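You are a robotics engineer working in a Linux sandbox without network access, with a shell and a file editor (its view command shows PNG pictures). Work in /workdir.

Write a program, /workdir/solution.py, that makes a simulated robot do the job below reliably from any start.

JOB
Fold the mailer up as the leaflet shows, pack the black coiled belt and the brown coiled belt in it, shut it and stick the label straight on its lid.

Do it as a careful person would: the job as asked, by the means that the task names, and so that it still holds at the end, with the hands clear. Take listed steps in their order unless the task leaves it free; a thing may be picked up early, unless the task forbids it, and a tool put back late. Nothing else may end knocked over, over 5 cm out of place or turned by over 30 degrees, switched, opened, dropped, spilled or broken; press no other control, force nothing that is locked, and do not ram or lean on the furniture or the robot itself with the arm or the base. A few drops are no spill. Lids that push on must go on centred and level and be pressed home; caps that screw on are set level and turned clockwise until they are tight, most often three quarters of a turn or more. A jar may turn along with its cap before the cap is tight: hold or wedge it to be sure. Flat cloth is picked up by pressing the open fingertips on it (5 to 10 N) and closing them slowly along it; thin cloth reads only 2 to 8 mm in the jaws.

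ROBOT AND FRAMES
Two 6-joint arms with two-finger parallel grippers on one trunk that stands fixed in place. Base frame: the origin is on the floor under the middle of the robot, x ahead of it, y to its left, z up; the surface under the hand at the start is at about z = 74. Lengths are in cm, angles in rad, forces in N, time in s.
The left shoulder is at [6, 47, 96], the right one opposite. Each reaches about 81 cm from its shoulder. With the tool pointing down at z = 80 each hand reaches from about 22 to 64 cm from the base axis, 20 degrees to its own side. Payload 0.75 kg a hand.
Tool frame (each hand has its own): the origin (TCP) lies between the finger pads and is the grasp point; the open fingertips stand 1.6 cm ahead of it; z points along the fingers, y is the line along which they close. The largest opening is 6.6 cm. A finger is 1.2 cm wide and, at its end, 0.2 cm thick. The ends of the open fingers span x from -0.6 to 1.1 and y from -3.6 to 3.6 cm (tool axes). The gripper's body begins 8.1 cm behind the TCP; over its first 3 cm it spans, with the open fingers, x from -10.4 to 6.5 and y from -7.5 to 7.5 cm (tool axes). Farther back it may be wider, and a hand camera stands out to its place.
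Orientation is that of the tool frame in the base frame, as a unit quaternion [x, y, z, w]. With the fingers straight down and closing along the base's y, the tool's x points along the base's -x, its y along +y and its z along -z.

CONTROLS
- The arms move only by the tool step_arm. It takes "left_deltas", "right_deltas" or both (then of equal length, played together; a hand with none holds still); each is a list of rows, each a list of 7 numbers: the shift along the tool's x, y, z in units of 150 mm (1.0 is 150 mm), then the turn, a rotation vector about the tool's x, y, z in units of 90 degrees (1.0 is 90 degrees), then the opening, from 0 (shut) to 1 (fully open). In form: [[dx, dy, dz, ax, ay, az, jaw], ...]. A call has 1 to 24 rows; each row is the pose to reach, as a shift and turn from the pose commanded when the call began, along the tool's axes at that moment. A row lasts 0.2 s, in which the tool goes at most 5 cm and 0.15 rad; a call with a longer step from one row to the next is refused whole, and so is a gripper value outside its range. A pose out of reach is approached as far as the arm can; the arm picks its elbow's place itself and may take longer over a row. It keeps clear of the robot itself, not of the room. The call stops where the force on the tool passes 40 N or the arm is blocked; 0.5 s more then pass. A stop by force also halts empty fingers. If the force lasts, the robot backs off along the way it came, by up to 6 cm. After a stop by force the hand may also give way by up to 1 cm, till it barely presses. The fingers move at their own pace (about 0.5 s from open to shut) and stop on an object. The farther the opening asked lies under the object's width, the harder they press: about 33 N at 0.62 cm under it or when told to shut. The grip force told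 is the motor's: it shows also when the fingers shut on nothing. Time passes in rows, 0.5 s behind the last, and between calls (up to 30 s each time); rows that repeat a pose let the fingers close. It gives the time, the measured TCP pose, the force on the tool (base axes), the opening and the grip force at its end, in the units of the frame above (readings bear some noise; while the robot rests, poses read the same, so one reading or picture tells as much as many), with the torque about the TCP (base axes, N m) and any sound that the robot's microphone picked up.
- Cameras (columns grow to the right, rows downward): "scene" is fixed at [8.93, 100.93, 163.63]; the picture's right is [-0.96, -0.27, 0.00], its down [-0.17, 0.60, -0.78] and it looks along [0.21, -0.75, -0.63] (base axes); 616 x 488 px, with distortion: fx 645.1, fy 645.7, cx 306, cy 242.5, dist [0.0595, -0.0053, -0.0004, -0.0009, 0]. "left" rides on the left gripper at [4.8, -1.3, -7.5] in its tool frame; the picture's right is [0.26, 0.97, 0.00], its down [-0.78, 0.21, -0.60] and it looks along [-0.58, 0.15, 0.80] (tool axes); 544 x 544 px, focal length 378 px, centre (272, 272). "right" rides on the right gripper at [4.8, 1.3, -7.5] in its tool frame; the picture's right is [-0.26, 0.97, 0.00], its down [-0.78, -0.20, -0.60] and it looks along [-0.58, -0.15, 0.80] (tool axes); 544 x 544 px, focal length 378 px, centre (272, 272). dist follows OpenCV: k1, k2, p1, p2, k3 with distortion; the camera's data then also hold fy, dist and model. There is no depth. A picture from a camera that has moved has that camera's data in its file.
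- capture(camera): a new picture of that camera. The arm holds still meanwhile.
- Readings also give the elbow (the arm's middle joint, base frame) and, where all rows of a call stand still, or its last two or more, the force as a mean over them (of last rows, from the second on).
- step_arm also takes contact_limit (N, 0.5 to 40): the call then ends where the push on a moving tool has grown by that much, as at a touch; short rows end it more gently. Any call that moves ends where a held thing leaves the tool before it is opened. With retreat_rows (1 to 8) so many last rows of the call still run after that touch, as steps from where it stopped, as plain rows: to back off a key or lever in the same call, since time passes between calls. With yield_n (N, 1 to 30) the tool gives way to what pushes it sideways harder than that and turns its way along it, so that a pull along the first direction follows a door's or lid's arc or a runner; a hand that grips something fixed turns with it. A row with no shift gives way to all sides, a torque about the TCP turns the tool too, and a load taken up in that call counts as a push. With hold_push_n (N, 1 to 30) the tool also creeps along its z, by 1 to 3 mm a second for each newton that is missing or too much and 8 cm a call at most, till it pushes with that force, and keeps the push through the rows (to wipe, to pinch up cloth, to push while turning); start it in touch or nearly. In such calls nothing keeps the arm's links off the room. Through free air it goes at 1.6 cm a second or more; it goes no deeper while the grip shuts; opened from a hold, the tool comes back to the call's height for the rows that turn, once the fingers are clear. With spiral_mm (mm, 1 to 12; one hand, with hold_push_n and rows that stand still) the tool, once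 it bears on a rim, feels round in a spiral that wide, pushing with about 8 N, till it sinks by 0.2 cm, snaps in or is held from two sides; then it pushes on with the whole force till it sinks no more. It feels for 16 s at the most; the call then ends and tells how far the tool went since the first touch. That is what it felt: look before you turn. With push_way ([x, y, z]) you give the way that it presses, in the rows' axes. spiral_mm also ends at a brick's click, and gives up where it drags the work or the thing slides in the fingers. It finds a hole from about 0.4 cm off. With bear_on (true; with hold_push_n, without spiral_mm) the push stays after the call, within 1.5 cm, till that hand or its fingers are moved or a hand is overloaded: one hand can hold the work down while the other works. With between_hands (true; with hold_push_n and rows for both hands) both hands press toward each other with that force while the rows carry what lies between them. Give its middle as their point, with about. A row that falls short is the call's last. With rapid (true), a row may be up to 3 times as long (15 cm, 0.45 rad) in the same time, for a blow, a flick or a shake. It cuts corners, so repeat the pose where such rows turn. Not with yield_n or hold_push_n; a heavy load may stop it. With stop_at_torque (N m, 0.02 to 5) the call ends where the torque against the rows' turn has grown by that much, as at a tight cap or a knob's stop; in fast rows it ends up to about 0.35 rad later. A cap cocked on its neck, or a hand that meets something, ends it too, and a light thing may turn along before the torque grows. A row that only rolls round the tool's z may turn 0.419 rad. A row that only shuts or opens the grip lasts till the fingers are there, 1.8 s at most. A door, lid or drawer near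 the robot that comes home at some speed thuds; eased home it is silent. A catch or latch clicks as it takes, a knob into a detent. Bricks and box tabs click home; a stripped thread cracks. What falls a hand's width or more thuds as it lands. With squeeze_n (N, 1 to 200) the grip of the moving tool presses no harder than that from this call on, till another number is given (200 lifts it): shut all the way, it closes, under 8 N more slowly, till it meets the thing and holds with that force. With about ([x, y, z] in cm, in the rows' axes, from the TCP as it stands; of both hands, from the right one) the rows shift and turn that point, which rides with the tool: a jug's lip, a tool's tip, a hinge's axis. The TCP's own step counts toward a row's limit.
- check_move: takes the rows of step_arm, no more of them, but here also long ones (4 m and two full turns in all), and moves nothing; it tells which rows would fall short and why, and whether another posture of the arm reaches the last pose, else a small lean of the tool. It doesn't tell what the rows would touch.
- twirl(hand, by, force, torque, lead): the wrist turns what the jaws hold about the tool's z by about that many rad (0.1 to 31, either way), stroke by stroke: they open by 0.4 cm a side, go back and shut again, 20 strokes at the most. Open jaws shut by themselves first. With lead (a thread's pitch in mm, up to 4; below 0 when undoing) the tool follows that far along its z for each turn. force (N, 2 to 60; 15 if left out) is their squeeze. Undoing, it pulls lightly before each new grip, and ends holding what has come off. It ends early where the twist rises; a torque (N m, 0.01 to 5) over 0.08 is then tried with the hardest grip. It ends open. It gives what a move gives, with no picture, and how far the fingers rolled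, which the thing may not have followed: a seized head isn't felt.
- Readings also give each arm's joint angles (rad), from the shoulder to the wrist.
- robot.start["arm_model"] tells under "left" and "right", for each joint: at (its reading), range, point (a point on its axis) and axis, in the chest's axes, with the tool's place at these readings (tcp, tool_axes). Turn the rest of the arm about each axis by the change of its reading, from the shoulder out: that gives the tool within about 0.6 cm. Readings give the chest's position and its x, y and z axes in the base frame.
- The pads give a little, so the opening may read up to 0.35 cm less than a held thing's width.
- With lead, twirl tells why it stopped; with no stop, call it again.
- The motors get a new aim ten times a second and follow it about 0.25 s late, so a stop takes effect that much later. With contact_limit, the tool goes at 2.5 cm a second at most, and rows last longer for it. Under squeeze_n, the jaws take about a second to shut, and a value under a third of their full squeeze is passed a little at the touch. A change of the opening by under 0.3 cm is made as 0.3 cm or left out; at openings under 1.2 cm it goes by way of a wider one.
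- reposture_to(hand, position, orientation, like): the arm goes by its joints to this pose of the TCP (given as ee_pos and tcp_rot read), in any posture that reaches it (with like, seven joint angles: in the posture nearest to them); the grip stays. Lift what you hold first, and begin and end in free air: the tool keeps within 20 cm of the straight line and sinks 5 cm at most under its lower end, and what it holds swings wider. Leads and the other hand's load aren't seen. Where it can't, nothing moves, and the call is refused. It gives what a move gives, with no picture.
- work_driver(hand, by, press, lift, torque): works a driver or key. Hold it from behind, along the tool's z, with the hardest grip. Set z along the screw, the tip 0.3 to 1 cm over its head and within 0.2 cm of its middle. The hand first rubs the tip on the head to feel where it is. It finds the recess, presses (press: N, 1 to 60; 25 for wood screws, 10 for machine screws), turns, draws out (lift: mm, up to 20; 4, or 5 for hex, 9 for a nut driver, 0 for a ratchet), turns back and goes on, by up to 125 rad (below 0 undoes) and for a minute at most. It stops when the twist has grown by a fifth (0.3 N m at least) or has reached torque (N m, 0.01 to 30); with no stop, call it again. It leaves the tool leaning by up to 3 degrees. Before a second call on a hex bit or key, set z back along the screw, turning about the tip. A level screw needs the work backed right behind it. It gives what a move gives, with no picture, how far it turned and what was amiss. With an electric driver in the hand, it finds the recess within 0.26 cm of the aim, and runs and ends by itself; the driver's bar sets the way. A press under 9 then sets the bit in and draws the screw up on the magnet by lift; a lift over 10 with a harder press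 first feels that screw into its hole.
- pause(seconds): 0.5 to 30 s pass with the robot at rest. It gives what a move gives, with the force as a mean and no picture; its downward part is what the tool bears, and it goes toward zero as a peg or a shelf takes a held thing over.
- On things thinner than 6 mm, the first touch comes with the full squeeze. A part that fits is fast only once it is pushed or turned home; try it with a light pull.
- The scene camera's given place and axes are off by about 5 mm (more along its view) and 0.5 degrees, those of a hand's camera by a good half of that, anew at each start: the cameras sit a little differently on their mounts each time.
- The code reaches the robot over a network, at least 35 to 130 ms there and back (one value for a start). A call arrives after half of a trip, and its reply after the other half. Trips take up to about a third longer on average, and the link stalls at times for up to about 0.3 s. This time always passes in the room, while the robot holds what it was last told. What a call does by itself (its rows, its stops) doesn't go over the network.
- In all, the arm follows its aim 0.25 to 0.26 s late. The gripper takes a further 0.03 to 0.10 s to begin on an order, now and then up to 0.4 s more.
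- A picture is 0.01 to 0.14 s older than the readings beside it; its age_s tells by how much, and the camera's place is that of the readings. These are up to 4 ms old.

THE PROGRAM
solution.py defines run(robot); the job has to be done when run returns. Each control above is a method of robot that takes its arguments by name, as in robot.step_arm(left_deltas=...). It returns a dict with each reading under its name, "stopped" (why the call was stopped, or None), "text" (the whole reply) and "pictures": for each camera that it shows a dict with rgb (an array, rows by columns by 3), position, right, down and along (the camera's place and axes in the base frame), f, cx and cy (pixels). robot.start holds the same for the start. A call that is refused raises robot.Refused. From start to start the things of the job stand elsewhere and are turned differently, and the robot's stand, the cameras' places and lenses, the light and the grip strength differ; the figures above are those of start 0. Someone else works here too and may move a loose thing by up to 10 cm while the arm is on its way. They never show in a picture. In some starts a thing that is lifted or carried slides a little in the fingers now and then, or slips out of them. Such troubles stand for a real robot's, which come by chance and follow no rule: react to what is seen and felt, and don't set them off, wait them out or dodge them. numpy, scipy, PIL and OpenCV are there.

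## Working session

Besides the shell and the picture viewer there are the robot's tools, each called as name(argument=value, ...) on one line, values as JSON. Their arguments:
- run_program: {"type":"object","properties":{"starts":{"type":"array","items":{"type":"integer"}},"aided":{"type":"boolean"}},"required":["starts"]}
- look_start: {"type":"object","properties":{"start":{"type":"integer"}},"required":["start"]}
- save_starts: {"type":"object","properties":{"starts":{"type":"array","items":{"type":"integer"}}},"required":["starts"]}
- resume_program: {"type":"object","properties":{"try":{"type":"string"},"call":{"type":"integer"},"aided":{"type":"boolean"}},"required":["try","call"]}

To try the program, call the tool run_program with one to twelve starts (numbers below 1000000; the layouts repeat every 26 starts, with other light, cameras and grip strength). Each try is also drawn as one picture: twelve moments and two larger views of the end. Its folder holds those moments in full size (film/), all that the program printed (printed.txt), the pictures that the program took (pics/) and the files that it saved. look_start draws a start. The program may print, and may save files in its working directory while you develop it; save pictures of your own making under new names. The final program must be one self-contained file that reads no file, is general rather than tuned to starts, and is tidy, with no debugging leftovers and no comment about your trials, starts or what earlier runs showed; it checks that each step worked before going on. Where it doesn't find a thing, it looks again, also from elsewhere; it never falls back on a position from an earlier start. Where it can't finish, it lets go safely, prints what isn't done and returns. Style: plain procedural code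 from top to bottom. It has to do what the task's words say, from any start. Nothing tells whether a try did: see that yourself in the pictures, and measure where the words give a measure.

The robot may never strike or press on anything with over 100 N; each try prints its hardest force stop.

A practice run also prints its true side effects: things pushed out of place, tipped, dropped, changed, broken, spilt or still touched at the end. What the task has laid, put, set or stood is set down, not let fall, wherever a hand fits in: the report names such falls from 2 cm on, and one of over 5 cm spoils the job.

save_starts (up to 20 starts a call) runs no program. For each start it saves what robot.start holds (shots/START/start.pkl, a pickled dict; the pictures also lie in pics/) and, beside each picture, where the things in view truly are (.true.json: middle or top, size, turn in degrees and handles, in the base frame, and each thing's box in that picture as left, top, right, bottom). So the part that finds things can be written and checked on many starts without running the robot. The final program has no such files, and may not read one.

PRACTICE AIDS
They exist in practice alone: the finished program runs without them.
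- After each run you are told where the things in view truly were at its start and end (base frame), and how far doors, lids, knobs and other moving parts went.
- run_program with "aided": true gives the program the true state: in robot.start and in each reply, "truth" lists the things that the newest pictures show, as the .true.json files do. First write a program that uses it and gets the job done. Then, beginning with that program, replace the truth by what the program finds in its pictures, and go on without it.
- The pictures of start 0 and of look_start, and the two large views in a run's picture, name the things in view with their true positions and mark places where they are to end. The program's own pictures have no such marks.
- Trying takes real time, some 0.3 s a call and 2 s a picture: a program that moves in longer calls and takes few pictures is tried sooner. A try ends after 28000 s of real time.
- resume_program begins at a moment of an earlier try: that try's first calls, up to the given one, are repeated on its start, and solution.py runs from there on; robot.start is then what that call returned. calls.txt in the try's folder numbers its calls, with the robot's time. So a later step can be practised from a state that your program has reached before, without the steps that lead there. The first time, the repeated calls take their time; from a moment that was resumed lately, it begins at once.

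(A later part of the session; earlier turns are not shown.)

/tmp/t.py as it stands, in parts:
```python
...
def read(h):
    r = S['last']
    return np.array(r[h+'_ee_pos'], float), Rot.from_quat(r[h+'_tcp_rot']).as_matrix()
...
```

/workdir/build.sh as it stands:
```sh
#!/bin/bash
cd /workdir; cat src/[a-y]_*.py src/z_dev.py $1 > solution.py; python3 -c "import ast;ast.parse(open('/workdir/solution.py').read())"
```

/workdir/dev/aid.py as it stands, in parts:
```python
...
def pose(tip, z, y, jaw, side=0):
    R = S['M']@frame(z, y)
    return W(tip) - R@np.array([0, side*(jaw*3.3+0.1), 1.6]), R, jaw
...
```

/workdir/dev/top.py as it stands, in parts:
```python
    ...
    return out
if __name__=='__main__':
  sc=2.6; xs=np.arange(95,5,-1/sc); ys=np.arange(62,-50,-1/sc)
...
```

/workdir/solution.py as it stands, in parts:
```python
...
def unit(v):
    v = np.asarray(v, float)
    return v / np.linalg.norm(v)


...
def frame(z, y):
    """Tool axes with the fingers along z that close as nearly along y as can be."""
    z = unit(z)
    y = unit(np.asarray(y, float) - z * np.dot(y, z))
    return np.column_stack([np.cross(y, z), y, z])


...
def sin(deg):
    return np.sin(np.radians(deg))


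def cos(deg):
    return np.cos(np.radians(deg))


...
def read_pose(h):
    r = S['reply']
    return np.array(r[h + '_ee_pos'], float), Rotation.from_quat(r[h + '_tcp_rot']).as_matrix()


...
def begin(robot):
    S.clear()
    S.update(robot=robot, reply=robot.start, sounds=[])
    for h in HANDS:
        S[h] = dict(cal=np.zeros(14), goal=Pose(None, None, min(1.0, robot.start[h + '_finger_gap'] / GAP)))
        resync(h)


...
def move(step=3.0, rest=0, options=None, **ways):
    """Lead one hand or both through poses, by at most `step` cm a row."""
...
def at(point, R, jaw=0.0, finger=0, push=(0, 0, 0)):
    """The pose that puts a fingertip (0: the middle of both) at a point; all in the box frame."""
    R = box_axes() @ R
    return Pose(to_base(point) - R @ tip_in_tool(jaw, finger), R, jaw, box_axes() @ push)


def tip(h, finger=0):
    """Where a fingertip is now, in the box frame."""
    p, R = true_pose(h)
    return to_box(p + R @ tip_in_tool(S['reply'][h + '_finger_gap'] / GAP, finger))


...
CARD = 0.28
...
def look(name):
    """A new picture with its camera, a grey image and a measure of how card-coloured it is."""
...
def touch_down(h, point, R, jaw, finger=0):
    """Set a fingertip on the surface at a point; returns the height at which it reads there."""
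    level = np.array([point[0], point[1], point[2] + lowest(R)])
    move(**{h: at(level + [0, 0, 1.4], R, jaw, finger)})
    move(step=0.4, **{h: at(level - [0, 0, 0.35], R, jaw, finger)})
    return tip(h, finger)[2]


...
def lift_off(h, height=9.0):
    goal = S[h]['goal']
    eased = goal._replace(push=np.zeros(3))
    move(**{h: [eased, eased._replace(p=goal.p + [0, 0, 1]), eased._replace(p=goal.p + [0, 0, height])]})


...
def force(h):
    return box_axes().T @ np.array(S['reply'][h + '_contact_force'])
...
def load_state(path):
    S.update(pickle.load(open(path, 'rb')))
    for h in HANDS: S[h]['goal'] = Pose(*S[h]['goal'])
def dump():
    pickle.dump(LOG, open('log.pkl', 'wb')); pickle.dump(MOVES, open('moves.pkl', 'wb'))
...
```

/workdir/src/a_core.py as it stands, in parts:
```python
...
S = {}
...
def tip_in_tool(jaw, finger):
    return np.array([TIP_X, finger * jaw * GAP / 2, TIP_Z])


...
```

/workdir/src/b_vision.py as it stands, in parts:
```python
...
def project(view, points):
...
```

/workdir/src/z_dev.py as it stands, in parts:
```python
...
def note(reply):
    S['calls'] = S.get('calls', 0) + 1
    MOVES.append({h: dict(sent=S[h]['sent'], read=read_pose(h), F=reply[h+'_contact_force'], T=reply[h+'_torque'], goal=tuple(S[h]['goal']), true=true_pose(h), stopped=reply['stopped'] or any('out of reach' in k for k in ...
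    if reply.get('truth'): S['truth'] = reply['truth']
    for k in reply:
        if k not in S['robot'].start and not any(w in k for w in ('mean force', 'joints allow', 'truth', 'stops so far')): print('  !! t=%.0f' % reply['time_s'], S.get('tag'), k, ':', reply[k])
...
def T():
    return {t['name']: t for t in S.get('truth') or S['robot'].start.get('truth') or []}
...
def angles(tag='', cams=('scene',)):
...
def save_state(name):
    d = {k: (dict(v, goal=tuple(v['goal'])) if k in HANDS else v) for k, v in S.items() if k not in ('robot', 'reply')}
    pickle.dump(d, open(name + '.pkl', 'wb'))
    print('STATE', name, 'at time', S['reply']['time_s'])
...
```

resume_program(try="019_start20", call=47, aided=true)

```text
start 20: the program ran to its end; ended at 104 s after 24 calls; force stops 0; side effects: none; picture: runs/026_start20/film.png
truly, at the start (base frame, cm): mailer middle [33.8, 1.6, 74.1], turned -84.0 degrees; coiled belt middle [61.7, 25.5, 74.9], turned -159.0 degrees; mailer inside top [34.2, 1.7, 74.3], turned -84.0 degrees; coiled belt middle [31.9, 36.9, 74.9], turned 130.0 degrees; label middle [37.5, -29.2, 81.5], turned -101.0 degrees; mailer left inner wall middle [32.0, 19.8, 74.1], turned to -0.0 degrees (shut 90.0, open 0.0); mailer left wall top middle [32.3, 16.6, 74.1], turned to -0.0 degrees (shut 90.0, open 0.0); mailer left back ear middle [40.7, 13.1, 74.1], turned to 0.0 degrees (shut 90.0, open 0.0); mailer left outer wall middle [32.6, 13.4, 74.1], turned to -0.0 degrees (shut 90.0, open 0.0); coiled belt middle [48.4, 30.8, 74.9], turned -130.0 degrees; mailer left lid wing middle [48.8, 13.0, 74.1], turned to 0.0 degrees (shut 90.0, open 0.0); mailer right front ear middle [26.9, -9.9, 74.1], turned to -0.0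 degrees (shut 90.0, open 0.0); mailer left front ear middle [24.8, 11.5, 74.1], turned to -0.0 degrees (shut 90.0, open 0.0); mailer right outer wall middle [35.0, -10.1, 74.1], turned to -0.0 degrees (shut 90.0, open 0.0); mailer right wall top middle [35.3, -13.4, 74.1], turned to -0.0 degrees (shut 90.0, open 0.0); mailer front wall middle [25.8, 0.8, 74.1], turned to 0.0 degrees (shut 90.0, open 0.0)
truly, at the end (base frame, cm): mailer middle [40.2, 3.0, 74.1], turned -86.0 degrees; coiled belt middle [61.7, 25.5, 74.9], turned -159.0 degrees; mailer inside top [40.6, 3.1, 74.3], turned -86.0 degrees; coiled belt middle [31.9, 36.9, 74.9], turned 130.0 degrees; label middle [37.5, -29.2, 81.5], turned -101.0 degrees; mailer right front ear middle [33.1, -8.3, 74.2], turned to 0.0 degrees (shut 90.0, open 0.0); mailer front wall middle [32.1, 2.4, 74.2], turned to 0.0 degrees (shut 90.0, open 0.0); mailer right outer wall middle [41.1, -8.7, 74.2], turned to 0.0 degrees (shut 90.0, open 0.0); mailer right wall top middle [41.3, -12.0, 74.2], turned to 0.0 degrees (shut 90.0, open 0.0); mailer back wall middle [48.3, 3.7, 74.1], turned to -0.0 degrees (shut 90.0, open 0.0); mailer left front ear middle [31.4, 13.2, 74.2], turned to 0.0 degrees (shut 90.0, open 0.0); mailer left outer wall middle [39.3, 14.8, 74.2], turned to 0.0 degrees (shut 90.0, open 0.0); mailer right inner wall middle [41.6, -15.2, 74.2], turned to -0.0 degrees (shut 90.0, open 0.0); mailer right back ear middle [48.9, -7.1, 74.2], turned to 0.0 degrees (shut 90.0, open 0.0); mailer left back ear middle [47.3, 14.4, 74.2], turned to 0.0 degrees (shut 90.0, open 0.0); mailer left wall top middle [39.0, 18.1, 74.2], turned to -0.0 degrees (shut 90.0, open 0.0)
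truly, parts that move: mailer left inner wall turns from 90 (shut) to 0 (open) degrees: -0 at the start, -0 to -0 on the way, -0 at the end; mailer left wall top turns from 90 (shut) to 0 (open) degrees: -0 at the start, -0 to -0 on the way, -0 at the end; mailer left back ear turns from 90 (shut) to 0 (open) degrees: 0 at the start, 0 to 0 on the way, 0 at the end; mailer left outer wall turns from 90 (shut) to 0 (open) degrees: -0 at the start, -0 to -0 on the way, 0 at the end; mailer left lid wing turns from 90 (shut) to 0 (open) degrees: 0 at the start, 0 to 0 on the way, 0 at the end; mailer right front ear turns from 90 (shut) to 0 (open) degrees: -0 at the start, -0 to -0 on the way, 0 at the end; mailer left front ear turns from 90 (shut) to 0 (open) degrees: -0 at the start, -0 to -0 on the way, 0 at the end; mailer right outer wall turns from 90 (shut) to 0 (open) degrees: -0 at the start, -0 to -0 on the way, 0 at the end
ess [0.08 0.36 2.86] [ 0.24 -0.92  1.3 ]
  !! HANDS None left 0.3 at tool point [  3.2   -3.2  -12.84]
  !! t=94 None left hand out of reach, approached as far as the arm can : row 1 (row 1: the arm would meet the other arm; short by 0.8 cm and 0.0 rad)
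side [0.08 0.37 2.84] [0.31 0.18 1.8 ]
  !! HANDS None left 0.2 at tool point [  3.2   -3.2  -12.84]
  !! t=95 None left hand out of reach, approached as far as the arm can : row 1 (row 1: the arm would meet the other arm; short by 1.3 cm and 0.035 rad)
  !! SLACK None left -0.02 [38.53  2.1  85.78] [-1.02  0.49  1.81  1.19  0.23 -2.97]
  !! HANDS None left 0.3 at tool point [ 2.65 -5.9  -4.49]
  !! SLACK None left -0.12 [38.53  2.1  83.61] [-1.02  0.53  1.81  1.43  0.21  3.07]
  !! HANDS None left 0.1 at tool point [ 6.5  -1.29 -7.83]
  !! t=98 None left hand out of reach, approached as far as the arm can : row 2 (row 2: joint 6 at its end (1 is at the shoulder); short by 2.2 cm and 0.017 rad)
air [0.04 0.2  5.71] [-1.02  1.27  2.5 ]
  !! HANDS None left 0.1 at tool point [ 6.5  -1.29 -7.83]
  !! t=99 None left hand out of reach, approached as far as the arm can : row 1 (row 1: joint 6 at its end (1 is at the shoulder); short by 1.9 cm and 0.017 rad)
  !! SLACK None left -0.18 [38.34  2.25 82.2 ] [-1.02  0.56  1.81  1.37  0.21 -3.13]
  !! HANDS None left 0.0 at tool point [ 6.5  -1.29 -7.83]
  !! t=100 None left hand out of reach, approached as far as the arm can : row 3 (row 3: joint 6 at its end (1 is at the shoulder); short by 0.6 cm and 0.017 rad)
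touch [-0.48  0.49  3.49] [-1.54  2.41  2.5 ]
  !! SLACK None left -0.17 [38.22  2.29 81.22] [-1.02  0.58  1.8   1.39  0.2   3.12]
  !! HANDS None left 0.6 at tool point [ 6.5  -0.43 -7.  ]
  !! t=101 None left hand out of reach, approached as far as the arm can : row 2 (row 2: joint 6 at its end (1 is at the shoulder); short by 1.0 cm and 0.017 rad)
press [-0.63  0.81  2.42] [-1.96  3.64  4.  ]
  !! SLACK None left -0.17 [38.11  2.47 80.39] [-1.02  0.6   1.8   1.4   0.2   3.12]
  !! HANDS None left 0.4 at tool point [ 6.5  -0.43 -7.  ]
  !! t=102 None left hand out of reach, approached as far as the arm can : row 2 (row 2: joint 6 at its end (1 is at the shoulder); short by 0.4 cm and 0.017 rad)
side [-0.75  0.87  1.9 ] [-0.79  1.66  4.1 ]
  !! HANDS None left 0.3 at tool point [ 6.5  -0.43 -7.  ]
  !! t=104 None left hand out of reach, approached as far as the arm can : row 1 (row 1: joint 6 at its end (1 is at the shoulder); short by 1.8 cm and 0.105 rad)
```

```bash
cd /workdir && cat > dev/dry.py <<'EOF'
"""dry run: python3 dev/dry.py STATE.pkl | START   (runs solution.py on an ideal robot; prints path warnings)"""
import sys, pickle, numpy as np, os, builtins
from scipy.spatial.transform import Rotation
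os.makedirs('/workdir/tmp/dry', exist_ok=True)
arg = sys.argv[1]
src = open('/workdir/solution.py').read()
class Fake:
    class Refused(Exception): pass
    def __init__(s):
        s.start = pickle.load(open('/workdir/shots/%s/start.pkl' % (arg if arg.isdigit() else 20), 'rb'))
        s.r = dict(s.start); s.pose = {}; s.n = 0; s.pics = 0
        for h in ('left', 'right'):
            s.pose[h] = (np.array(s.r[h + '_ee_pos']), Rotation.from_quat(s.r[h + '_tcp_rot']).as_matrix())
        if not arg.isdigit():
            d = pickle.load(open(arg, 'rb'))
            for h in ('left', 'right'): s.pose[h] = d[h]['sent']; s.r[h + '_finger_gap'] = d[h]['goal'][2] * 6.59
            s.r['truth'] = d.get('truth')
        s.start = s.reply()
    def reply(s):
        for h in ('left', 'right'):
            s.r[h + '_ee_pos'] = list(s.pose[h][0]); s.r[h + '_tcp_rot'] = list(Rotation.from_matrix(s.pose[h][1]).as_quat())
        s.r['stopped'] = None
        return dict(s.r)
    def step_arm(s, **k):
        s.n += 1
        for h in ('left', 'right'):
            rows = k.get(h + '_deltas')
            if rows:
                p, R = s.pose[h]; a = np.array(rows); prev = np.zeros(7)
                for r in a:
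                    if np.linalg.norm(r[:3] - prev[:3]) * 15 > 5 * (3 if k.get('rapid') else 1) or (Rotation.from_rotvec(prev[3:6] * np.pi / 2).inv() * Rotation.from_rotvec(r[3:6] * np.pi / 2)).magnitude() > 0.15 * (3 if k.get('rapid') else 1): print('  !! REFUSED', h)
                    prev = r
                s.pose[h] = (p + R @ a[-1, :3] * 15, R @ Rotation.from_rotvec(a[-1, 3:6] * np.pi / 2).as_matrix()); s.r[h + '_finger_gap'] = a[-1, 6] * 6.59; n = len(a)
        s.r['time_s'] += 0.2 * n + 0.6
        return s.reply()
    def capture(s, camera):
        s.pics += 1; return s.reply()
    def pause(s, seconds): return s.reply()
os.chdir('/workdir/tmp/dry')
G = {'__name__': 'sol'}
seen = set()
def quiet(*a, **k):
    t = ' '.join(str(x) for x in a)
    if t.startswith('  !!'):
        key = ' '.join(t.split()[:5] if 'SLACK' not in t else t.split()[:4])
        if key in seen: return
        seen.add(key)
    if t.startswith('  !!') or len(sys.argv) > 2: builtins.print(*a, **k)
G['print'] = quiet
exec(compile(src, 'solution.py', 'exec'), G)
G['dump'] = lambda: None; G['DRY'] = True
r = Fake(); G['run'](r); print('dry: calls', r.n, 'pics', r.pics, 'time', round(r.r['time_s']))
EOF
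cat > dev/e5.py <<'EOF'
Z=np.array([0,0,1.])
def run(robot):
    begin(robot)
    load_state('/workdir/runs/019_start20/s0.pkl')
    lift_off('right',10)
    pt=np.array([8.0,1.0,CARD]); u=np.array([0,1.,0]); v=unit([1,0.15,0])
    Rr=frame(v*sin(42)-Z*cos(42),np.cross(Z,v))
    move(right=at(pt-v*12+Z*1.0,Rr,1.0))
    for pitch in (10,45):
        R=frame(-u*sin(pitch)-Z*cos(pitch),u)
        move(left=at(pt+Z*8,R,1.0,1))
        move(left=at(pt+Z*1.5,R,1.0,1)); look('right'); print('air',tip('left',1)-pt,force('left'))
        z0=touch_down('left',pt,R,1.0,1); look('right'); print('touch',tip('left',1)-pt,force('left'))
        move(left=at([*pt[:2],z0],R,1.0,1,[0,0,-20])); look('right'); print('press',tip('left',1)-pt,force('left'))
        move(left=at([*pt[:2],z0],R,1.0,1,[0,0,-20]-12*u)); look('right'); print('side',tip('left',1)-pt,force('left'))
        move(left=at(pt+Z*3,R,1.0,1))
    dump()
EOF
./build.sh dev/e5.py; python3 dev/dry.py runs/019_start20/s0.pkl
```

```text
Traceback (most recent call last):
  File "/workdir/dev/dry.py", line 52, in <module>
    r = Fake(); G['run'](r); print('dry: calls', r.n, 'pics', r.pics, 'time', round(r.r['time_s']))
  File "/workdir/dev/dry.py", line 15, in __init__
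    d = pickle.load(open(arg, 'rb'))
                    ~~~~^^^^^^^^^^^
FileNotFoundError: [Errno 2] No such file or directory: 'runs/019_start20/s0.pkl'
```

```bash
cd /workdir && sed -i 's/^arg = sys.argv\[1\]/arg = sys.argv[1] if sys.argv[1].isdigit() else os.path.abspath(sys.argv[1])/' dev/dry.py && python3 dev/dry.py runs/019_start20/s0.pkl
```

```text
  !! SLACK None left -0.09 [48.86  1.43 84.48] [-0.78  1.18  0.32 -0.12  1.51 -0.85]
dry: calls 16 pics 8 time 25
```

```bash
cd /workdir && sed -i 's/pt=np.array(\[8.0,1.0,CARD\])/pt=np.array([6.5,3.0,CARD])/; s/v=unit(\[1,0.15,0\])/v=unit([1,0.3,0])/' dev/e5.py && ./build.sh dev/e5.py; python3 dev/dry.py runs/019_start20/s0.pkl
```

```text
dry: calls 16 pics 8 time 24
```

resume_program(try="019_start20", call=47, aided=true)

```text
start 20: the program ran to its end; ended at 107 s after 24 calls; force stops 0; side effects: none; picture: runs/027_start20/film.png
truly, at the start (base frame, cm): mailer middle [33.8, 1.6, 74.1], turned -84.0 degrees; coiled belt middle [61.7, 25.5, 74.9], turned -159.0 degrees; mailer inside top [34.2, 1.7, 74.3], turned -84.0 degrees; coiled belt middle [31.9, 36.9, 74.9], turned 130.0 degrees; label middle [37.5, -29.2, 81.5], turned -101.0 degrees; mailer left inner wall middle [32.0, 19.8, 74.1], turned to -0.0 degrees (shut 90.0, open 0.0); mailer left wall top middle [32.3, 16.6, 74.1], turned to -0.0 degrees (shut 90.0, open 0.0); mailer left back ear middle [40.7, 13.1, 74.1], turned to 0.0 degrees (shut 90.0, open 0.0); mailer left outer wall middle [32.6, 13.4, 74.1], turned to -0.0 degrees (shut 90.0, open 0.0); coiled belt middle [48.4, 30.8, 74.9], turned -130.0 degrees; mailer left lid wing middle [48.8, 13.0, 74.1], turned to 0.0 degrees (shut 90.0,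 open 0.0); mailer right front ear middle [26.9, -9.9, 74.1], turned to -0.0 degrees (shut 90.0, open 0.0); mailer left front ear middle [24.8, 11.5, 74.1], turned to -0.0 degrees (shut 90.0, open 0.0); mailer right outer wall middle [35.0, -10.1, 74.1], turned to -0.0 degrees (shut 90.0, open 0.0); mailer right wall top middle [35.3, -13.4, 74.1], turned to -0.0 degrees (shut 90.0, open 0.0); mailer front wall middle [25.8, 0.8, 74.1], turned to 0.0 degrees (shut 90.0, open 0.0)
truly, at the end (base frame, cm): mailer middle [40.0, 2.7, 74.2], turned -86.0 degrees; coiled belt middle [61.7, 25.5, 74.9], turned -159.0 degrees; mailer inside top [40.4, 2.7, 74.3], turned -86.0 degrees; coiled belt middle [31.9, 36.9, 74.9], turned 130.0 degrees; label middle [37.5, -29.2, 81.5], turned -101.0 degrees; mailer front wall middle [32.0, 2.1, 74.2], turned to 0.0 degrees (shut 90.0, open 0.0); mailer back wall middle [48.1, 3.3, 74.1], turned to -0.0 degrees (shut 90.0, open 0.0); mailer left back ear middle [47.2, 14.0, 74.2], turned to 0.0 degrees (shut 90.0, open 0.0); mailer right front ear middle [32.9, -8.6, 74.2], turned to 0.0 degrees (shut 90.0, open 0.0); mailer lid middle [56.1, 3.8, 74.2], turned to 0.0 degrees (shut 90.0, open 0.0); mailer left front ear middle [31.3, 12.8, 74.2], turned to 0.0 degrees (shut 90.0, open 0.0); mailer right outer wall middle [40.9, -9.1, 74.2], turned to 0.0 degrees (shut 90.0, open 0.0); mailer left lid wing middle [55.4, 13.7, 74.2], turned to 0.0 degrees (shut 90.0, open 0.0); mailer left outer wall middle [39.2, 14.4, 74.2], turned to 0.0 degrees (shut 90.0, open 0.0); mailer right back ear middle [48.8, -7.5, 74.2], turned to 0.0 degrees (shut 90.0, open 0.0); mailer right wall top middle [41.1, -12.4, 74.2], turned to -0.0 degrees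 (shut 90.0, open 0.0)
truly, parts that move: mailer left inner wall turns from 90 (shut) to 0 (open) degrees: -0 at the start, -0 to -0 on the way, -0 at the end; mailer left wall top turns from 90 (shut) to 0 (open) degrees: -0 at the start, -0 to -0 on the way, -0 at the end; mailer left back ear turns from 90 (shut) to 0 (open) degrees: 0 at the start, 0 to 0 on the way, 0 at the end; mailer left outer wall turns from 90 (shut) to 0 (open) degrees: -0 at the start, -0 to -0 on the way, 0 at the end; mailer left lid wing turns from 90 (shut) to 0 (open) degrees: 0 at the start, 0 to 0 on the way, 0 at the end; mailer right front ear turns from 90 (shut) to 0 (open) degrees: -0 at the start, -0 to -0 on the way, 0 at the end; mailer left front ear turns from 90 (shut) to 0 (open) degrees: -0 at the start, -0 to -0 on the way, 0 at the end; mailer right outer wall turns from 90 (shut) to 0 (open) degrees: -0 at the start, -0 to -0 on the way, 0 at the end
air [0.25 0.31 1.57] [ 1.75 -0.82  1.8 ]
touch [0.01 0.12 0.26] [-6.31  9.04  9.9 ]
press [0.05 0.11 0.27] [-4.26  3.69 22.4 ]
side [-0.01 -0.23  0.28] [-6.64  8.56  6.6 ]
air [0.12 0.1  1.86] [-4.97  3.64  3.  ]
touch [ 0.32 -0.15  0.45] [-5.5   4.68  7.6 ]
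press [ 0.33 -0.1   0.36] [ 8.13 -7.36 17.7 ]
side [0.22 0.02 0.37] [1.71 1.59 5.6 ]
```

```bash
cd /workdir && cat > dev/crop.py <<'EOF'
import pickle,sys,numpy as np,cv2
exec(open('/workdir/src/a_core.py').read()); exec(open('/workdir/src/b_vision.py').read())
L=pickle.load(open(sys.argv[1]+'/log.pkl','rb')); half=int(sys.argv[2]); h=sys.argv[3]; fg=int(sys.argv[4])
tiles=[]
for e in L:
    p,R,j=e['hands'][h]; t=p+R@tip_in_tool(j,fg); u=project(e['view'],t)
    k=300/(2*half)
    M=np.array([[k,0,150-k*u[0]],[0,k,150-k*u[1]]]); im=cv2.warpAffine(e['rgb'],M,(300,300),flags=cv2.INTER_CUBIC)
    im=(255*(im/255.)**0.6).astype(np.uint8)
    cv2.circle(im,(150,150),2,(255,0,0),-1); tiles.append(im)
while len(tiles)%4: tiles.append(0*tiles[0])
cv2.imwrite('/workdir/tmp/s.png',np.vstack([np.hstack(tiles[i:i+4]) for i in range(0,len(tiles),4)])[...,::-1])
EOF
python3 dev/crop.py runs/027_start20 35 left 1
```

```text
(no output)
```

View /workdir/tmp/s.png

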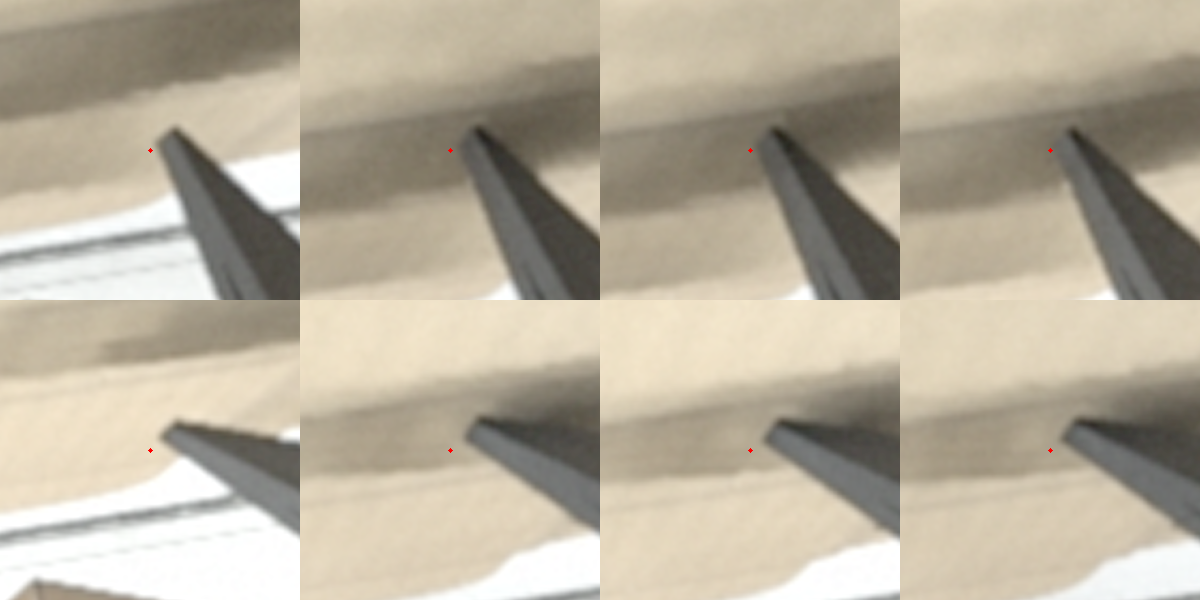

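```bash
cd /workdir && cat > dev/e2.py <<'EOF'
def now(name):
    return T().get('mailer ' + name, {}).get('now', np.nan)
Z=np.array([0,0,1.])
def trial(name,h,u,foot,R0,pitch,F,jaw=1.0,step=0.4,top=14,down=8,reps=3,fg=1):
    u=np.array(u,float); foot=np.array(foot,float)
    R=frame(-u*sin(pitch)-Z*cos(pitch),u*fg)
    P=lambda r,z,push=(0,0,0): at(foot+u*r+Z*z,R,jaw,fg,push)
    arc=lambda a,r,f=0,d=0: P(r*cos(a),z0+r*sin(a),-f*cos(a)*u-(f*sin(a)+d)*Z)
    g=S[h]['goal']
    move(**{h:[g._replace(p=g.p+[0,0,max(0,78+4-g.p[2])]),P(R0+.6,3)]})
    s='%s p%d F%d:'%(name[-8:],pitch,F)
    for k in range(reps):
        z0=touch_down(h,foot+u*(R0+.6),R,jaw,fg)
        if S.get('seen')!=name: look(h); S['seen']=name
        a0=now(name)
        move(step=0.3,**{h:[P(R0-.1,z0,-F/2*u-down*Z),P(R0-.1,z0,-F*u-down*Z)]})
        t=tip(h,fg)-foot; s+=' | %.1f in %.2f %.2f f%.0f a%.1f'%(a0,t@u-R0,t[2]-z0,force(h)@u,now(name))
        move(step=step,**{h:arc(top,R0-.1,F)}); t=tip(h,fg)-foot
        s+=' > %.1f r %.2f'%(now(name),np.hypot(t@u,t[2]-0.14)-R0)
        ok=now(name)>3
        move(step=1,**{h:[arc(top,R0),arc(top,R0+1.2)]})
        if ok: break
    s+=' rest %.1f'%now(name)
    move(step=1,**{h:[P(R0+1,3),P(R0-1,3),P(R0-1,z0+0.1),P(R0-1,3)]}); print(s,'flat %.1f'%now(name))
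def run(robot):
    begin(robot)
    load_state('/workdir/runs/019_start20/s0.pkl')
    move(right=S['right']['goal']._replace(push=np.array([0,0,-30.0])))
    for name,foot,R0 in [('left back ear',[7.5,8.48,0],4.57),('left inner wall',[2.2,15.1,0],5.7)]:
        for pitch,F in ((5,14),(15,14),(25,14),(5,24),(15,24),(30,24),(45,24)):
            trial(name,'left',[0,1,0],foot,R0,pitch,F,down=8+F/4)
    dump()
EOF
./build.sh dev/e2.py; python3 dev/dry.py runs/019_start20/s0.pkl
```

```text
dry: calls 239 pics 2 time 373
```

resume_program(try="019_start20", call=47, aided=true)

```text
start 20: the program ran to its end; ended at 403 s after 201 calls; force stops 1, the hardest at 42 N; side effects: pk box is still touched; picture: runs/028_start20/film.png
truly, at the start (base frame, cm): mailer middle [33.8, 1.6, 74.1], turned -84.0 degrees; coiled belt middle [61.7, 25.5, 74.9], turned -159.0 degrees; mailer inside top [34.2, 1.7, 74.3], turned -84.0 degrees; coiled belt middle [31.9, 36.9, 74.9], turned 130.0 degrees; label middle [37.5, -29.2, 81.5], turned -101.0 degrees; mailer left inner wall middle [32.0, 19.8, 74.1], turned to -0.0 degrees (shut 90.0, open 0.0); mailer left wall top middle [32.3, 16.6, 74.1], turned to -0.0 degrees (shut 90.0, open 0.0); mailer left back ear middle [40.7, 13.1, 74.1], turned to 0.0 degrees (shut 90.0, open 0.0); mailer left outer wall middle [32.6, 13.4, 74.1], turned to -0.0 degrees (shut 90.0, open 0.0); coiled belt middle [48.4, 30.8, 74.9], turned -130.0 degrees; mailer left lid wing middle [48.8, 13.0, 74.1], turned to 0.0 degrees (shut 90.0, open 0.0); mailer right front ear middle [26.9, -9.9, 74.1], turned to -0.0 degrees (shut 90.0, open 0.0); mailer left front ear middle [24.8, 11.5, 74.1], turned to -0.0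 degrees (shut 90.0, open 0.0); mailer right outer wall middle [35.0, -10.1, 74.1], turned to -0.0 degrees (shut 90.0, open 0.0); mailer right wall top middle [35.3, -13.4, 74.1], turned to -0.0 degrees (shut 90.0, open 0.0); mailer front wall middle [25.8, 0.8, 74.1], turned to 0.0 degrees (shut 90.0, open 0.0)
truly, at the end (base frame, cm): mailer middle [40.7, 0.9, 74.1], turned -86.0 degrees; coiled belt middle [61.7, 25.5, 74.9], turned -159.0 degrees; mailer inside top [41.1, 1.0, 74.3], turned -86.0 degrees; coiled belt middle [31.9, 36.9, 74.9], turned 130.0 degrees; label middle [37.5, -29.2, 81.5], turned -101.0 degrees; mailer left inner wall middle [39.4, 19.2, 74.2], turned to -0.1 degrees (shut 90.0, open 0.0); mailer back wall middle [48.8, 1.5, 74.1], turned to -0.0 degrees (shut 90.0, open 0.0); mailer right outer wall middle [41.5, -10.8, 74.2], turned to 0.0 degrees (shut 90.0, open 0.0); mailer right back ear middle [49.4, -9.2, 74.2], turned to 0.0 degrees (shut 90.0, open 0.0); mailer left wall top middle [39.7, 16.0, 74.2], turned to -0.0 degrees (shut 90.0, open 0.0); mailer right wall top middle [41.8, -14.1, 74.2], turned to -0.0 degrees (shut 90.0, open 0.0); mailer left outer wall middle [39.9, 12.7, 74.2], turned to 0.1 degrees (shut 90.0, open 0.0); mailer front wall middle [32.7, 0.4, 74.2], turned to 0.0 degrees (shut 90.0, open 0.0); mailer right front ear middle [33.5, -10.3, 74.2], turned to 0.0 degrees (shut 90.0, open 0.0); coiled belt middle [48.4, 30.8, 74.9], turned -130.0 degrees; mailer left back ear middle [47.9, 12.2, 74.2], turned to 1.1 degrees (shut 90.0, open 0.0)
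truly, parts that move: mailer left inner wall turns from 90 (shut) to 0 (open) degrees: -0 at the start, -0.1 to -0 on the way, -0.1 at the end; mailer left wall top turns from 90 (shut) to 0 (open) degrees: -0 at the start, -0 to -0 on the way, -0 at the end; mailer left back ear turns from 90 (shut) to 0 (open) degrees: 0 at the start, 0 to 11.6 on the way, 1.1 at the end; mailer left outer wall turns from 90 (shut) to 0 (open) degrees: -0 at the start, -0 to 0.7 on the way, 0.1 at the end; mailer left lid wing turns from 90 (shut) to 0 (open) degrees: 0 at the start, 0 to 0 on the way, 0 at the end; mailer right front ear turns from 90 (shut) to 0 (open) degrees: -0 at the start, -0 to -0 on the way, 0 at the end; mailer left front ear turns from 90 (shut) to 0 (open) degrees: -0 at the start, -0 to -0 on the way, 0 at the end; mailer right outer wall turns from 90 (shut) to 0 (open) degrees: -0 at the start, -0 to 0.1 on the way, 0 at the end
back ear p5 F14: | 0.0 in -0.07 -0.02 f8 a0.7 > 8.9 r -0.12 rest 0.1 flat 0.1
back ear p15 F14: | 0.1 in -0.19 0.09 f8 a0.1 > 0.2 r -1.39 | 0.2 in -0.22 0.00 f7 a0.3 > 11.6 r -0.21 rest 0.1 flat 0.1
back ear p25 F14: | 0.1 in -0.26 0.08 f6 a0.0 > -0.0 r -1.14 | -0.0 in -0.28 0.08 f7 a0.1 > 0.5 r -1.00 | 0.5 in -0.29 0.01 f4 a0.5 > 0.2 r -0.89 rest 0.2 flat 0.2
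back ear p5 F24: | 0.2 in -0.50 -0.01 f10 a0.3 > 9.0 r -0.56 rest -0.0 flat 0.0
back ear p15 F24: | 0.0 in -0.64 0.11 f11 a0.2 > 10.3 r -0.57 rest -0.0 flat -0.0
back ear p30 F24: | -0.0 in -0.71 0.11 f7 a0.1 > 0.3 r -1.69 | 0.3 in -0.76 0.19 f7 a0.1 > 10.6 r -0.69 rest 0.0 flat 0.0
back ear p45 F24: | 0.0 in -0.77 0.09 f7 a0.9 > 0.6 r -1.45 | 0.6 in -0.79 0.08 f6 a1.3 > 0.2 r -1.29 | 0.2 in -0.76 0.02 f6 a0.5 > 1.2 r -1.35 rest 1.2 flat 1.2
  !! t=218 None stopped in row 5 (right hand) : the force on the tool passed its limit at 42 N (the readings are from after the stop); the commanded pose is now the measured one
ner wall p5 F14: | -0.0 in 0.05 0.04 f-0 a-0.0 > -0.0 r -1.17 | -0.0 in -1.08 0.10 f1 a-0.1 > -0.1 r -1.03 | -0.1 in -1.17 0.13 f1 a-0.1 > -0.1 r -1.14 rest -0.1 flat -0.1
ner wall p15 F14: | -0.1 in -0.73 0.15 f1 a-0.1 > -0.1 r -0.82 | -0.1 in -0.88 0.22 f3 a-0.1 > -0.1 r -0.79 | -0.1 in -0.96 0.23 f1 a-0.1 > -0.1 r -0.90 rest -0.1 flat -0.1
ner wall p25 F14: | -0.1 in -0.77 0.16 f1 a-0.1 > -0.1 r -0.73 | -0.1 in -0.70 0.11 f2 a-0.1 > -0.1 r -0.64 | -0.1 in -0.85 0.14 f2 a-0.1 > -0.1 r -0.81 rest -0.1 flat -0.1
ner wall p5 F24: | -0.1 in -1.81 0.26 f1 a-0.1 > -0.1 r -1.89 | -0.1 in -1.97 0.21 f2 a-0.1 > -0.1 r -1.79 | -0.1 in -1.97 0.19 f1 a-0.1 > -0.1 r -1.95 rest -0.1 flat -0.1
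ner wall p15 F24: | -0.1 in -1.60 0.42 f1 a-0.1 > -0.1 r -1.46 | -0.1 in -1.64 0.36 f2 a-0.1 > -0.1 r -1.44 | -0.1 in -1.67 0.34 f1 a-0.1 > -0.1 r -1.49 rest -0.1 flat -0.1
ner wall p30 F24: | -0.1 in -1.20 0.30 f1 a-0.1 > -0.1 r -0.98 | -0.1 in -1.37 0.26 f1 a-0.1 > -0.1 r -1.21 | -0.1 in -1.20 0.25 f0 a-0.1 > -0.1 r -1.12 rest -0.1 flat -0.1
ner wall p45 F24: | -0.1 in -1.41 0.28 f1 a-0.1 > -0.1 r -1.16 | -0.1 in -1.38 0.17 f0 a-0.1 > -0.1 r -1.15 | -0.1 in -1.34 0.29 f1 a-0.1 > -0.1 r -1.21 rest -0.1 flat -0.1
```

```bash
cd /workdir && cat > dev/e2.py <<'EOF'
def now(name):
    return T().get('mailer ' + name, {}).get('now', np.nan)
Z=np.array([0,0,1.])
def run(robot):
    begin(robot)
    load_state('/workdir/runs/019_start20/s0.pkl')
    move(right=S['right']['goal']._replace(push=np.array([0,0,-24.0])))
    name,h,u,foot,R0,pitch,F,down,fg='front wall','left',np.array([-1.,0,0]),np.array([-5.15,3.3,0]),5.85,5,15,10,-1
    R=frame(-u*sin(pitch)-Z*cos(pitch),u*fg); jaw=1.0
    P=lambda r,z,push=(0,0,0): at(foot+u*r+Z*z,R,jaw,fg,push)
    arc=lambda a,r,f=0,d=0: P(r*cos(a),z0+r*sin(a),-f*cos(a)*u-(f*sin(a)+d)*Z)
    move(left=P(R0+.6,8))
    z0=touch_down(h,foot+u*(R0+.6),R,jaw,fg); look(h)
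    move(step=0.3,**{h:[P(R0-.1,z0,-F/2*u-down*Z),P(R0-.1,z0,-F*u-down*Z)]})
    t=tip(h,fg)-foot; print('z0 %.2f in %.2f %.2f f%.0f a%.1f'%(z0,t@u-R0,t[2]-z0,force(h)@u,now(name)))
    for a in (12,24,36,48):
        move(step=0.4,**{h:arc(a,R0-.1,F)}); t=tip(h,fg)-foot
        print(a,'> %.1f r %.2f'%(now(name),np.hypot(t@u,t[2]-0.14)-R0),force(h))
    move(step=1,**{h:[arc(a,R0+.2),arc(a,R0+1.2),P(R0+1,4)]}); print('rest',now(name)); look(h)
    a0=now(name)
    E=lambda a,d=2.0: P(R0*cos(a)+0.14,0.14+R0*sin(a)-d)
    for top in (60,80,95,105,115):
        move(step=1,left=[P(R0*cos(a0)+1,max(0.6,R0*sin(a0)-2))]+[E(a,min(2,R0*sin(a)-0.5)) if a<=90 else P(4.2*cos(a)+0.14,0.14+4.2*sin(a)) for a in np.linspace(a0,top,8)])
        a1=now(name); f=force(h); t=tip(h,fg)-foot
        move(step=1,left=P(R0*cos(top-35)+1,3.5)); a0=now(name)
        S['reply']=robot.pause(seconds=5); note(S['reply'])
        print(top,'at',a1,f,'tip %.2f %.2f'%(t@u,t[2]),'rest',a0,now(name))
    look('scene'); angles()
    save_state('s1')
    dump()
EOF
./build.sh dev/e2.py; python3 dev/dry.py runs/019_start20/s0.pkl
```

```text
  !! HANDS None left 1.1 at tool point [-7.64  2.2  -9.5 ]
  !! HANDS None left 1.0 at tool point [-7.64  2.2  -9.5 ]
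dry: calls 20 pics 4 time 43
```

```bash
cd /workdir && sed -i 's/np.array(\[-5.15,3.3,0\])/np.array([-5.15,5.0,0])/' dev/e2.py && ./build.sh dev/e2.py; python3 dev/dry.py runs/019_start20/s0.pkl
```

```text
  !! HANDS None left 1.1 at tool point [-9.32  2.2  -9.5 ]
  !! HANDS None left 1.0 at tool point [-9.32  2.2  -9.5 ]
dry: calls 20 pics 4 time 43
```

resume_program(try="019_start20", call=47, aided=true)

```text
start 20: the program ran to its end; ended at 154 s after 29 calls; force stops 0; side effects: pk box is still touched; picture: runs/029_start20/film.png
truly, at the start (base frame, cm): mailer middle [33.8, 1.6, 74.1], turned -84.0 degrees; coiled belt middle [61.7, 25.5, 74.9], turned -159.0 degrees; mailer inside top [34.2, 1.7, 74.3], turned -84.0 degrees; coiled belt middle [31.9, 36.9, 74.9], turned 130.0 degrees; label middle [37.5, -29.2, 81.5], turned -101.0 degrees; mailer left inner wall middle [32.0, 19.8, 74.1], turned to -0.0 degrees (shut 90.0, open 0.0); mailer left wall top middle [32.3, 16.6, 74.1], turned to -0.0 degrees (shut 90.0, open 0.0); mailer left back ear middle [40.7, 13.1, 74.1], turned to 0.0 degrees (shut 90.0, open 0.0); mailer left outer wall middle [32.6, 13.4, 74.1], turned to -0.0 degrees (shut 90.0, open 0.0); coiled belt middle [48.4, 30.8, 74.9], turned -130.0 degrees; mailer left lid wing middle [48.8, 13.0, 74.1], turned to 0.0 degrees (shut 90.0, open 0.0); mailer right front ear middle [26.9, -9.9, 74.1], turned to -0.0 degrees (shut 90.0, open 0.0); mailer left front ear middle [24.8, 11.5, 74.1], turned to -0.0 degrees (shut 90.0, open 0.0); mailer right outer wall middle [35.0, -10.1, 74.1], turned to -0.0 degrees (shut 90.0, open 0.0); mailer right wall top middle [35.3, -13.4, 74.1], turned to -0.0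 degrees (shut 90.0, open 0.0); mailer front wall middle [25.8, 0.8, 74.1], turned to 0.0 degrees (shut 90.0, open 0.0)
truly, at the end (base frame, cm): mailer middle [40.3, 2.9, 74.1], turned -87.0 degrees; coiled belt middle [61.7, 25.5, 74.9], turned -159.0 degrees; mailer inside top [40.7, 2.9, 74.3], turned -87.0 degrees; coiled belt middle [31.9, 36.9, 74.9], turned 130.0 degrees; label middle [37.5, -29.2, 81.5], turned -101.0 degrees; mailer right outer wall middle [40.9, -8.9, 74.2], turned to 0.0 degrees (shut 90.0, open 0.0); mailer right back ear middle [48.8, -7.4, 74.2], turned to 0.0 degrees (shut 90.0, open 0.0); mailer back wall middle [48.4, 3.4, 74.2], turned to 0.0 degrees (shut 90.0, open 0.0); mailer front wall middle [32.2, 2.5, 74.2], turned to 0.9 degrees (shut 90.0, open 0.0); mailer left front ear middle [31.7, 13.2, 74.2], turned to 0.0 degrees (shut 90.0, open 0.0); mailer left outer wall middle [39.6, 14.7, 74.2], turned to 0.0 degrees (shut 90.0, open 0.0); mailer right wall top middle [41.1, -12.1, 74.2], turned to -0.0 degrees (shut 90.0, open 0.0); mailer right front ear middle [32.9, -8.3, 74.2], turned to 0.0 degrees (shut 90.0, open 0.0); mailer right inner wall middle [41.3, -15.3, 74.2], turned to -0.0 degrees (shut 90.0, open 0.0); mailer right lid wing middle [56.9, -6.0, 74.2], turned to 0.0 degrees (shut 90.0, open 0.0); mailer left back ear middle [47.6, 14.1, 74.2], turned to 0.0 degrees (shut 90.0, open 0.0)
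truly, parts that move: mailer left inner wall turns from 90 (shut) to 0 (open) degrees: -0 at the start, -0 to -0 on the way, -0 at the end; mailer left wall top turns from 90 (shut) to 0 (open) degrees: -0 at the start, -0 to -0 on the way, -0 at the end; mailer left back ear turns from 90 (shut) to 0 (open) degrees: 0 at the start, 0 to 0 on the way, 0 at the end; mailer left outer wall turns from 90 (shut) to 0 (open) degrees: -0 at the start, -0 to -0 on the way, 0 at the end; mailer left lid wing turns from 90 (shut) to 0 (open) degrees: 0 at the start, 0 to 0 on the way, 0 at the end; mailer right front ear turns from 90 (shut) to 0 (open) degrees: -0 at the start, -0 to -0 on the way, 0 at the end; mailer left front ear turns from 90 (shut) to 0 (open) degrees: -0 at the start, -0 to -0 on the way, 0 at the end; mailer right outer wall turns from 90 (shut) to 0 (open) degrees: -0 at the start, -0 to -0 on the way, 0 at the end
z0 0.09 in -0.14 -0.01 f9 a0.0
12 > 1.0 r -1.87 [ 0.88 -0.26 -4.1 ]
24 > 1.0 r -1.60 [ 0.66  0.86 -3.8 ]
36 > 1.0 r -1.36 [ 0.55  0.67 -3.3 ]
48 > 1.0 r -1.30 [-0.48  1.84 -2.5 ]
rest 1.0
60 at 1.0 [-0.35  0.73 -3.6 ] tip 2.94 3.06 rest 1.0 0.9
80 at 0.9 [-4.08  6.39  1.9 ] tip 0.90 4.03 rest 0.9 0.9
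95 at 0.9 [-3.56  5.15  1.3 ] tip -0.37 4.41 rest 0.9 0.9
105 at 0.9 [-5.07  6.55  0.6 ] tip -1.14 4.23 rest 0.9 0.9
  !! HANDS None left 1.1 at tool point [-9.32  2.2  -9.5 ]
  !! HANDS None left 1.0 at tool point [-9.32  2.2  -9.5 ]
115 at 0.9 [-4.26  6.7   0.7 ] tip -1.77 4.00 rest 0.9 0.9
 t=154 (-0.1 0.1 0.1 y0 t0) 
STATE s1 at time 153.5
```

```bash
cd /workdir && cat > dev/e2.py <<'EOF'
def now(name):
    return T().get('mailer ' + name, {}).get('now', np.nan)
Z=np.array([0,0,1.])
def trial(name,h,u,foot,R0,pitch,F,jaw=1.0,step=0.4,top=14,down=10,fg=1):
    u=np.array(u,float); foot=np.array(foot,float)
    R=frame(-u*sin(pitch)-Z*cos(pitch),u*fg)
    P=lambda r,z,push=(0,0,0): at(foot+u*r+Z*z,R,jaw,fg,push)
    arc=lambda a,r,f=0,d=0: P(r*cos(a),z0+r*sin(a),-f*cos(a)*u-(f*sin(a)+d)*Z)
    s='%s p%d F%d s%.1f:'%(name[-8:],pitch,F,step)
    if S.get('seen')!=name: move(**{h:P(R0+.6,8)})
    z0=touch_down(h,foot+u*(R0+.5),R,jaw,fg)
    if S.get('seen')!=name: look(h); S['seen']=name
    a0=now(name)
    move(step=0.3,**{h:[P(R0-.1,z0,-F/2*u-down*Z),P(R0-.1,z0,-F*u-down*Z)]})
    t=tip(h,fg)-foot; s+=' z0 %.2f a%.1f in %.2f %.2f f%.0f,%.0f a%.1f'%(z0,a0,t@u-R0,t[2]-z0,force(h)@u,force(h)[2],now(name))
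    move(step=step,**{h:arc(top,R0-.1,F)}); t=tip(h,fg)-foot
    s+=' > %.1f r %.2f z %.2f'%(now(name),np.hypot(t@u,t[2]-0.14)-R0,t[2]-z0)
    move(**{h:S[h]['goal']}); s+=' %.1f'%now(name)
    move(step=1,**{h:[arc(top,R0),arc(top,R0+1.2)]})
    print(s+' rest %.1f'%now(name))
def run(robot):
    begin(robot)
    load_state('/workdir/runs/019_start20/s0.pkl')
    move(right=S['right']['goal']._replace(push=np.array([0,0,-24.0])))
    for pitch,F,step in ((5,14,.4),(5,14,.4),(10,14,.4),(10,14,.4),(15,14,.4),(15,14,.4),(20,14,.4),(10,8,.4),(10,8,.4),(10,20,.4),(10,20,.4),(10,14,.15),(10,14,.15),(10,14,2),(10,14,2)):
        trial('front wall','left',[-1,0,0],[-5.15,5,0],5.85,pitch,F,step=step,fg=-1)
    dump()
EOF
./build.sh dev/e2.py; python3 dev/dry.py runs/019_start20/s0.pkl
```

```text
dry: calls 92 pics 1 time 123
```

resume_program(try="019_start20", call=47, aided=true)

```text
start 20: the program ran to its end; ended at 209 s after 93 calls; force stops 0; side effects: pk box is still touched; picture: runs/030_start20/film.png
truly, at the start (base frame, cm): mailer middle [33.8, 1.6, 74.1], turned -84.0 degrees; coiled belt middle [61.7, 25.5, 74.9], turned -159.0 degrees; mailer inside top [34.2, 1.7, 74.3], turned -84.0 degrees; coiled belt middle [31.9, 36.9, 74.9], turned 130.0 degrees; label middle [37.5, -29.2, 81.5], turned -101.0 degrees; mailer left inner wall middle [32.0, 19.8, 74.1], turned to -0.0 degrees (shut 90.0, open 0.0); mailer left wall top middle [32.3, 16.6, 74.1], turned to -0.0 degrees (shut 90.0, open 0.0); mailer left back ear middle [40.7, 13.1, 74.1], turned to 0.0 degrees (shut 90.0, open 0.0); mailer left outer wall middle [32.6, 13.4, 74.1], turned to -0.0 degrees (shut 90.0, open 0.0); coiled belt middle [48.4, 30.8,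 74.9], turned -130.0 degrees; mailer left lid wing middle [48.8, 13.0, 74.1], turned to 0.0 degrees (shut 90.0, open 0.0); mailer right front ear middle [26.9, -9.9, 74.1], turned to -0.0 degrees (shut 90.0, open 0.0); mailer left front ear middle [24.8, 11.5, 74.1], turned to -0.0 degrees (shut 90.0, open 0.0); mailer right outer wall middle [35.0, -10.1, 74.1], turned to -0.0 degrees (shut 90.0, open 0.0); mailer right wall top middle [35.3, -13.4, 74.1], turned to -0.0 degrees (shut 90.0, open 0.0); mailer front wall middle [25.8, 0.8, 74.1], turned to 0.0 degrees (shut 90.0, open 0.0)
truly, at the end (base frame, cm): mailer middle [41.1, 2.8, 74.1], turned -92.0 degrees; coiled belt middle [61.7, 25.5, 74.9], turned -159.0 degrees; mailer inside top [41.5, 2.8, 74.3], turned -92.0 degrees; coiled belt middle [31.9, 36.9, 74.9], turned 130.0 degrees; label middle [37.5, -29.2, 81.5], turned -101.0 degrees; mailer front wall middle [33.0, 3.1, 74.2], turned to 1.3 degrees (shut 90.0, open 0.0); mailer right outer wall middle [40.6, -8.9, 74.2], turned to 0.1 degrees (shut 90.0, open 0.0); mailer right back ear middle [48.6, -8.2, 74.2], turned to 0.0 degrees (shut 90.0, open 0.0); mailer left front ear middle [33.5, 13.9, 74.2], turned to 0.0 degrees (shut 90.0, open 0.0); mailer back wall middle [49.2, 2.6, 74.2], turned to 0.0 degrees (shut 90.0, open 0.0); mailer right wall top middle [40.5, -12.2, 74.2], turned to -0.0 degrees (shut 90.0, open 0.0); mailer right front ear middle [32.7, -7.6, 74.2], turned to 0.0 degrees (shut 90.0, open 0.0); mailer right inner wall middle [40.4, -15.4, 74.2], turned to -0.0 degrees (shut 90.0, open 0.0); mailer left outer wall middle [41.5, 14.6, 74.2], turned to 0.0 degrees (shut 90.0, open 0.0); mailer right lid wing middle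 [56.7, -7.6, 74.2], turned to 0.0 degrees (shut 90.0, open 0.0); mailer lid middle [57.1, 2.3, 74.2], turned to -0.0 degrees (shut 90.0, open 0.0)
truly, parts that move: mailer left inner wall turns from 90 (shut) to 0 (open) degrees: -0 at the start, -0 to -0 on the way, -0 at the end; mailer left wall top turns from 90 (shut) to 0 (open) degrees: -0 at the start, -0 to -0 on the way, -0 at the end; mailer left back ear turns from 90 (shut) to 0 (open) degrees: 0 at the start, 0 to 0 on the way, 0 at the end; mailer left outer wall turns from 90 (shut) to 0 (open) degrees: -0 at the start, -0 to 0.1 on the way, 0 at the end; mailer left lid wing turns from 90 (shut) to 0 (open) degrees: 0 at the start, 0 to 0 on the way, 0 at the end; mailer right front ear turns from 90 (shut) to 0 (open) degrees: -0 at the start, -0 to -0 on the way, 0 at the end; mailer left front ear turns from 90 (shut) to 0 (open) degrees: -0 at the start, -0 to -0 on the way, 0 at the end; mailer right outer wall turns from 90 (shut) to 0 (open) degrees: -0 at the start, -0 to 0.1 on the way, 0.1 at the end
ont wall p5 F14 s0.4: z0 0.08 a0.0 in -0.13 0.00 f7,5 a0.0 > 0.0 r -0.35 z 1.07 0.0 rest 0.0
ont wall p5 F14 s0.4: z0 0.07 a0.0 in -0.20 0.02 f8,3 a0.0 > 0.0 r -1.17 z 1.33 0.0 rest 0.0
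ont wall p10 F14 s0.4: z0 0.10 a0.0 in -0.45 0.01 f6,1 a0.0 > 0.0 r -1.50 z 1.64 0.0 rest 0.0
ont wall p10 F14 s0.4: z0 0.09 a0.0 in -0.58 0.02 f6,2 a0.0 > 0.4 r -1.53 z 1.55 0.4 rest 0.4
ont wall p15 F14 s0.4: z0 0.11 a0.4 in -0.76 0.04 f5,2 a0.2 > 1.2 r -1.62 z 1.36 1.2 rest 1.2
ont wall p15 F14 s0.4: z0 0.11 a1.2 in -0.85 0.06 f5,2 a1.1 > -0.0 r -1.45 z 1.40 -0.0 rest -0.0
ont wall p20 F14 s0.4: z0 0.12 a0.0 in -1.02 0.09 f4,2 a0.0 > 0.0 r -1.41 z 1.39 0.0 rest 0.0
ont wall p10 F8 s0.4: z0 0.08 a0.0 in -0.12 0.03 f6,11 a0.0 > 0.1 r -1.07 z 1.30 0.1 rest 0.1
ont wall p10 F8 s0.4: z0 0.08 a0.1 in 0.02 0.02 f7,6 a0.1 > 0.0 r -0.94 z 1.40 0.0 rest 0.0
ont wall p10 F20 s0.4: z0 0.08 a0.0 in -1.16 0.05 f4,-1 a0.1 > 0.2 r -1.75 z 1.43 0.2 rest 0.2
ont wall p10 F20 s0.4: z0 0.07 a0.2 in -1.29 0.07 f4,-2 a0.1 > 0.6 r -2.03 z 1.56 0.6 rest 0.6
ont wall p10 F14 s0.1: z0 0.09 a0.6 in -1.32 0.24 f5,2 a0.5 > 0.4 r -1.49 z 1.39 0.4 rest 0.4
ont wall p10 F14 s0.1: z0 0.09 a0.4 in -1.37 0.05 f3,-0 a0.4 > 0.6 r -1.51 z 1.47 0.6 rest 0.6
ont wall p10 F14 s2.0: z0 0.09 a0.6 in -1.44 0.14 f4,1 a0.5 > 0.6 r -1.55 z 1.45 0.6 rest 0.6
ont wall p10 F14 s2.0: z0 0.08 a0.6 in -1.45 0.05 f2,1 a0.6 > 1.3 r -1.55 z 1.41 1.3 rest 1.3
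```

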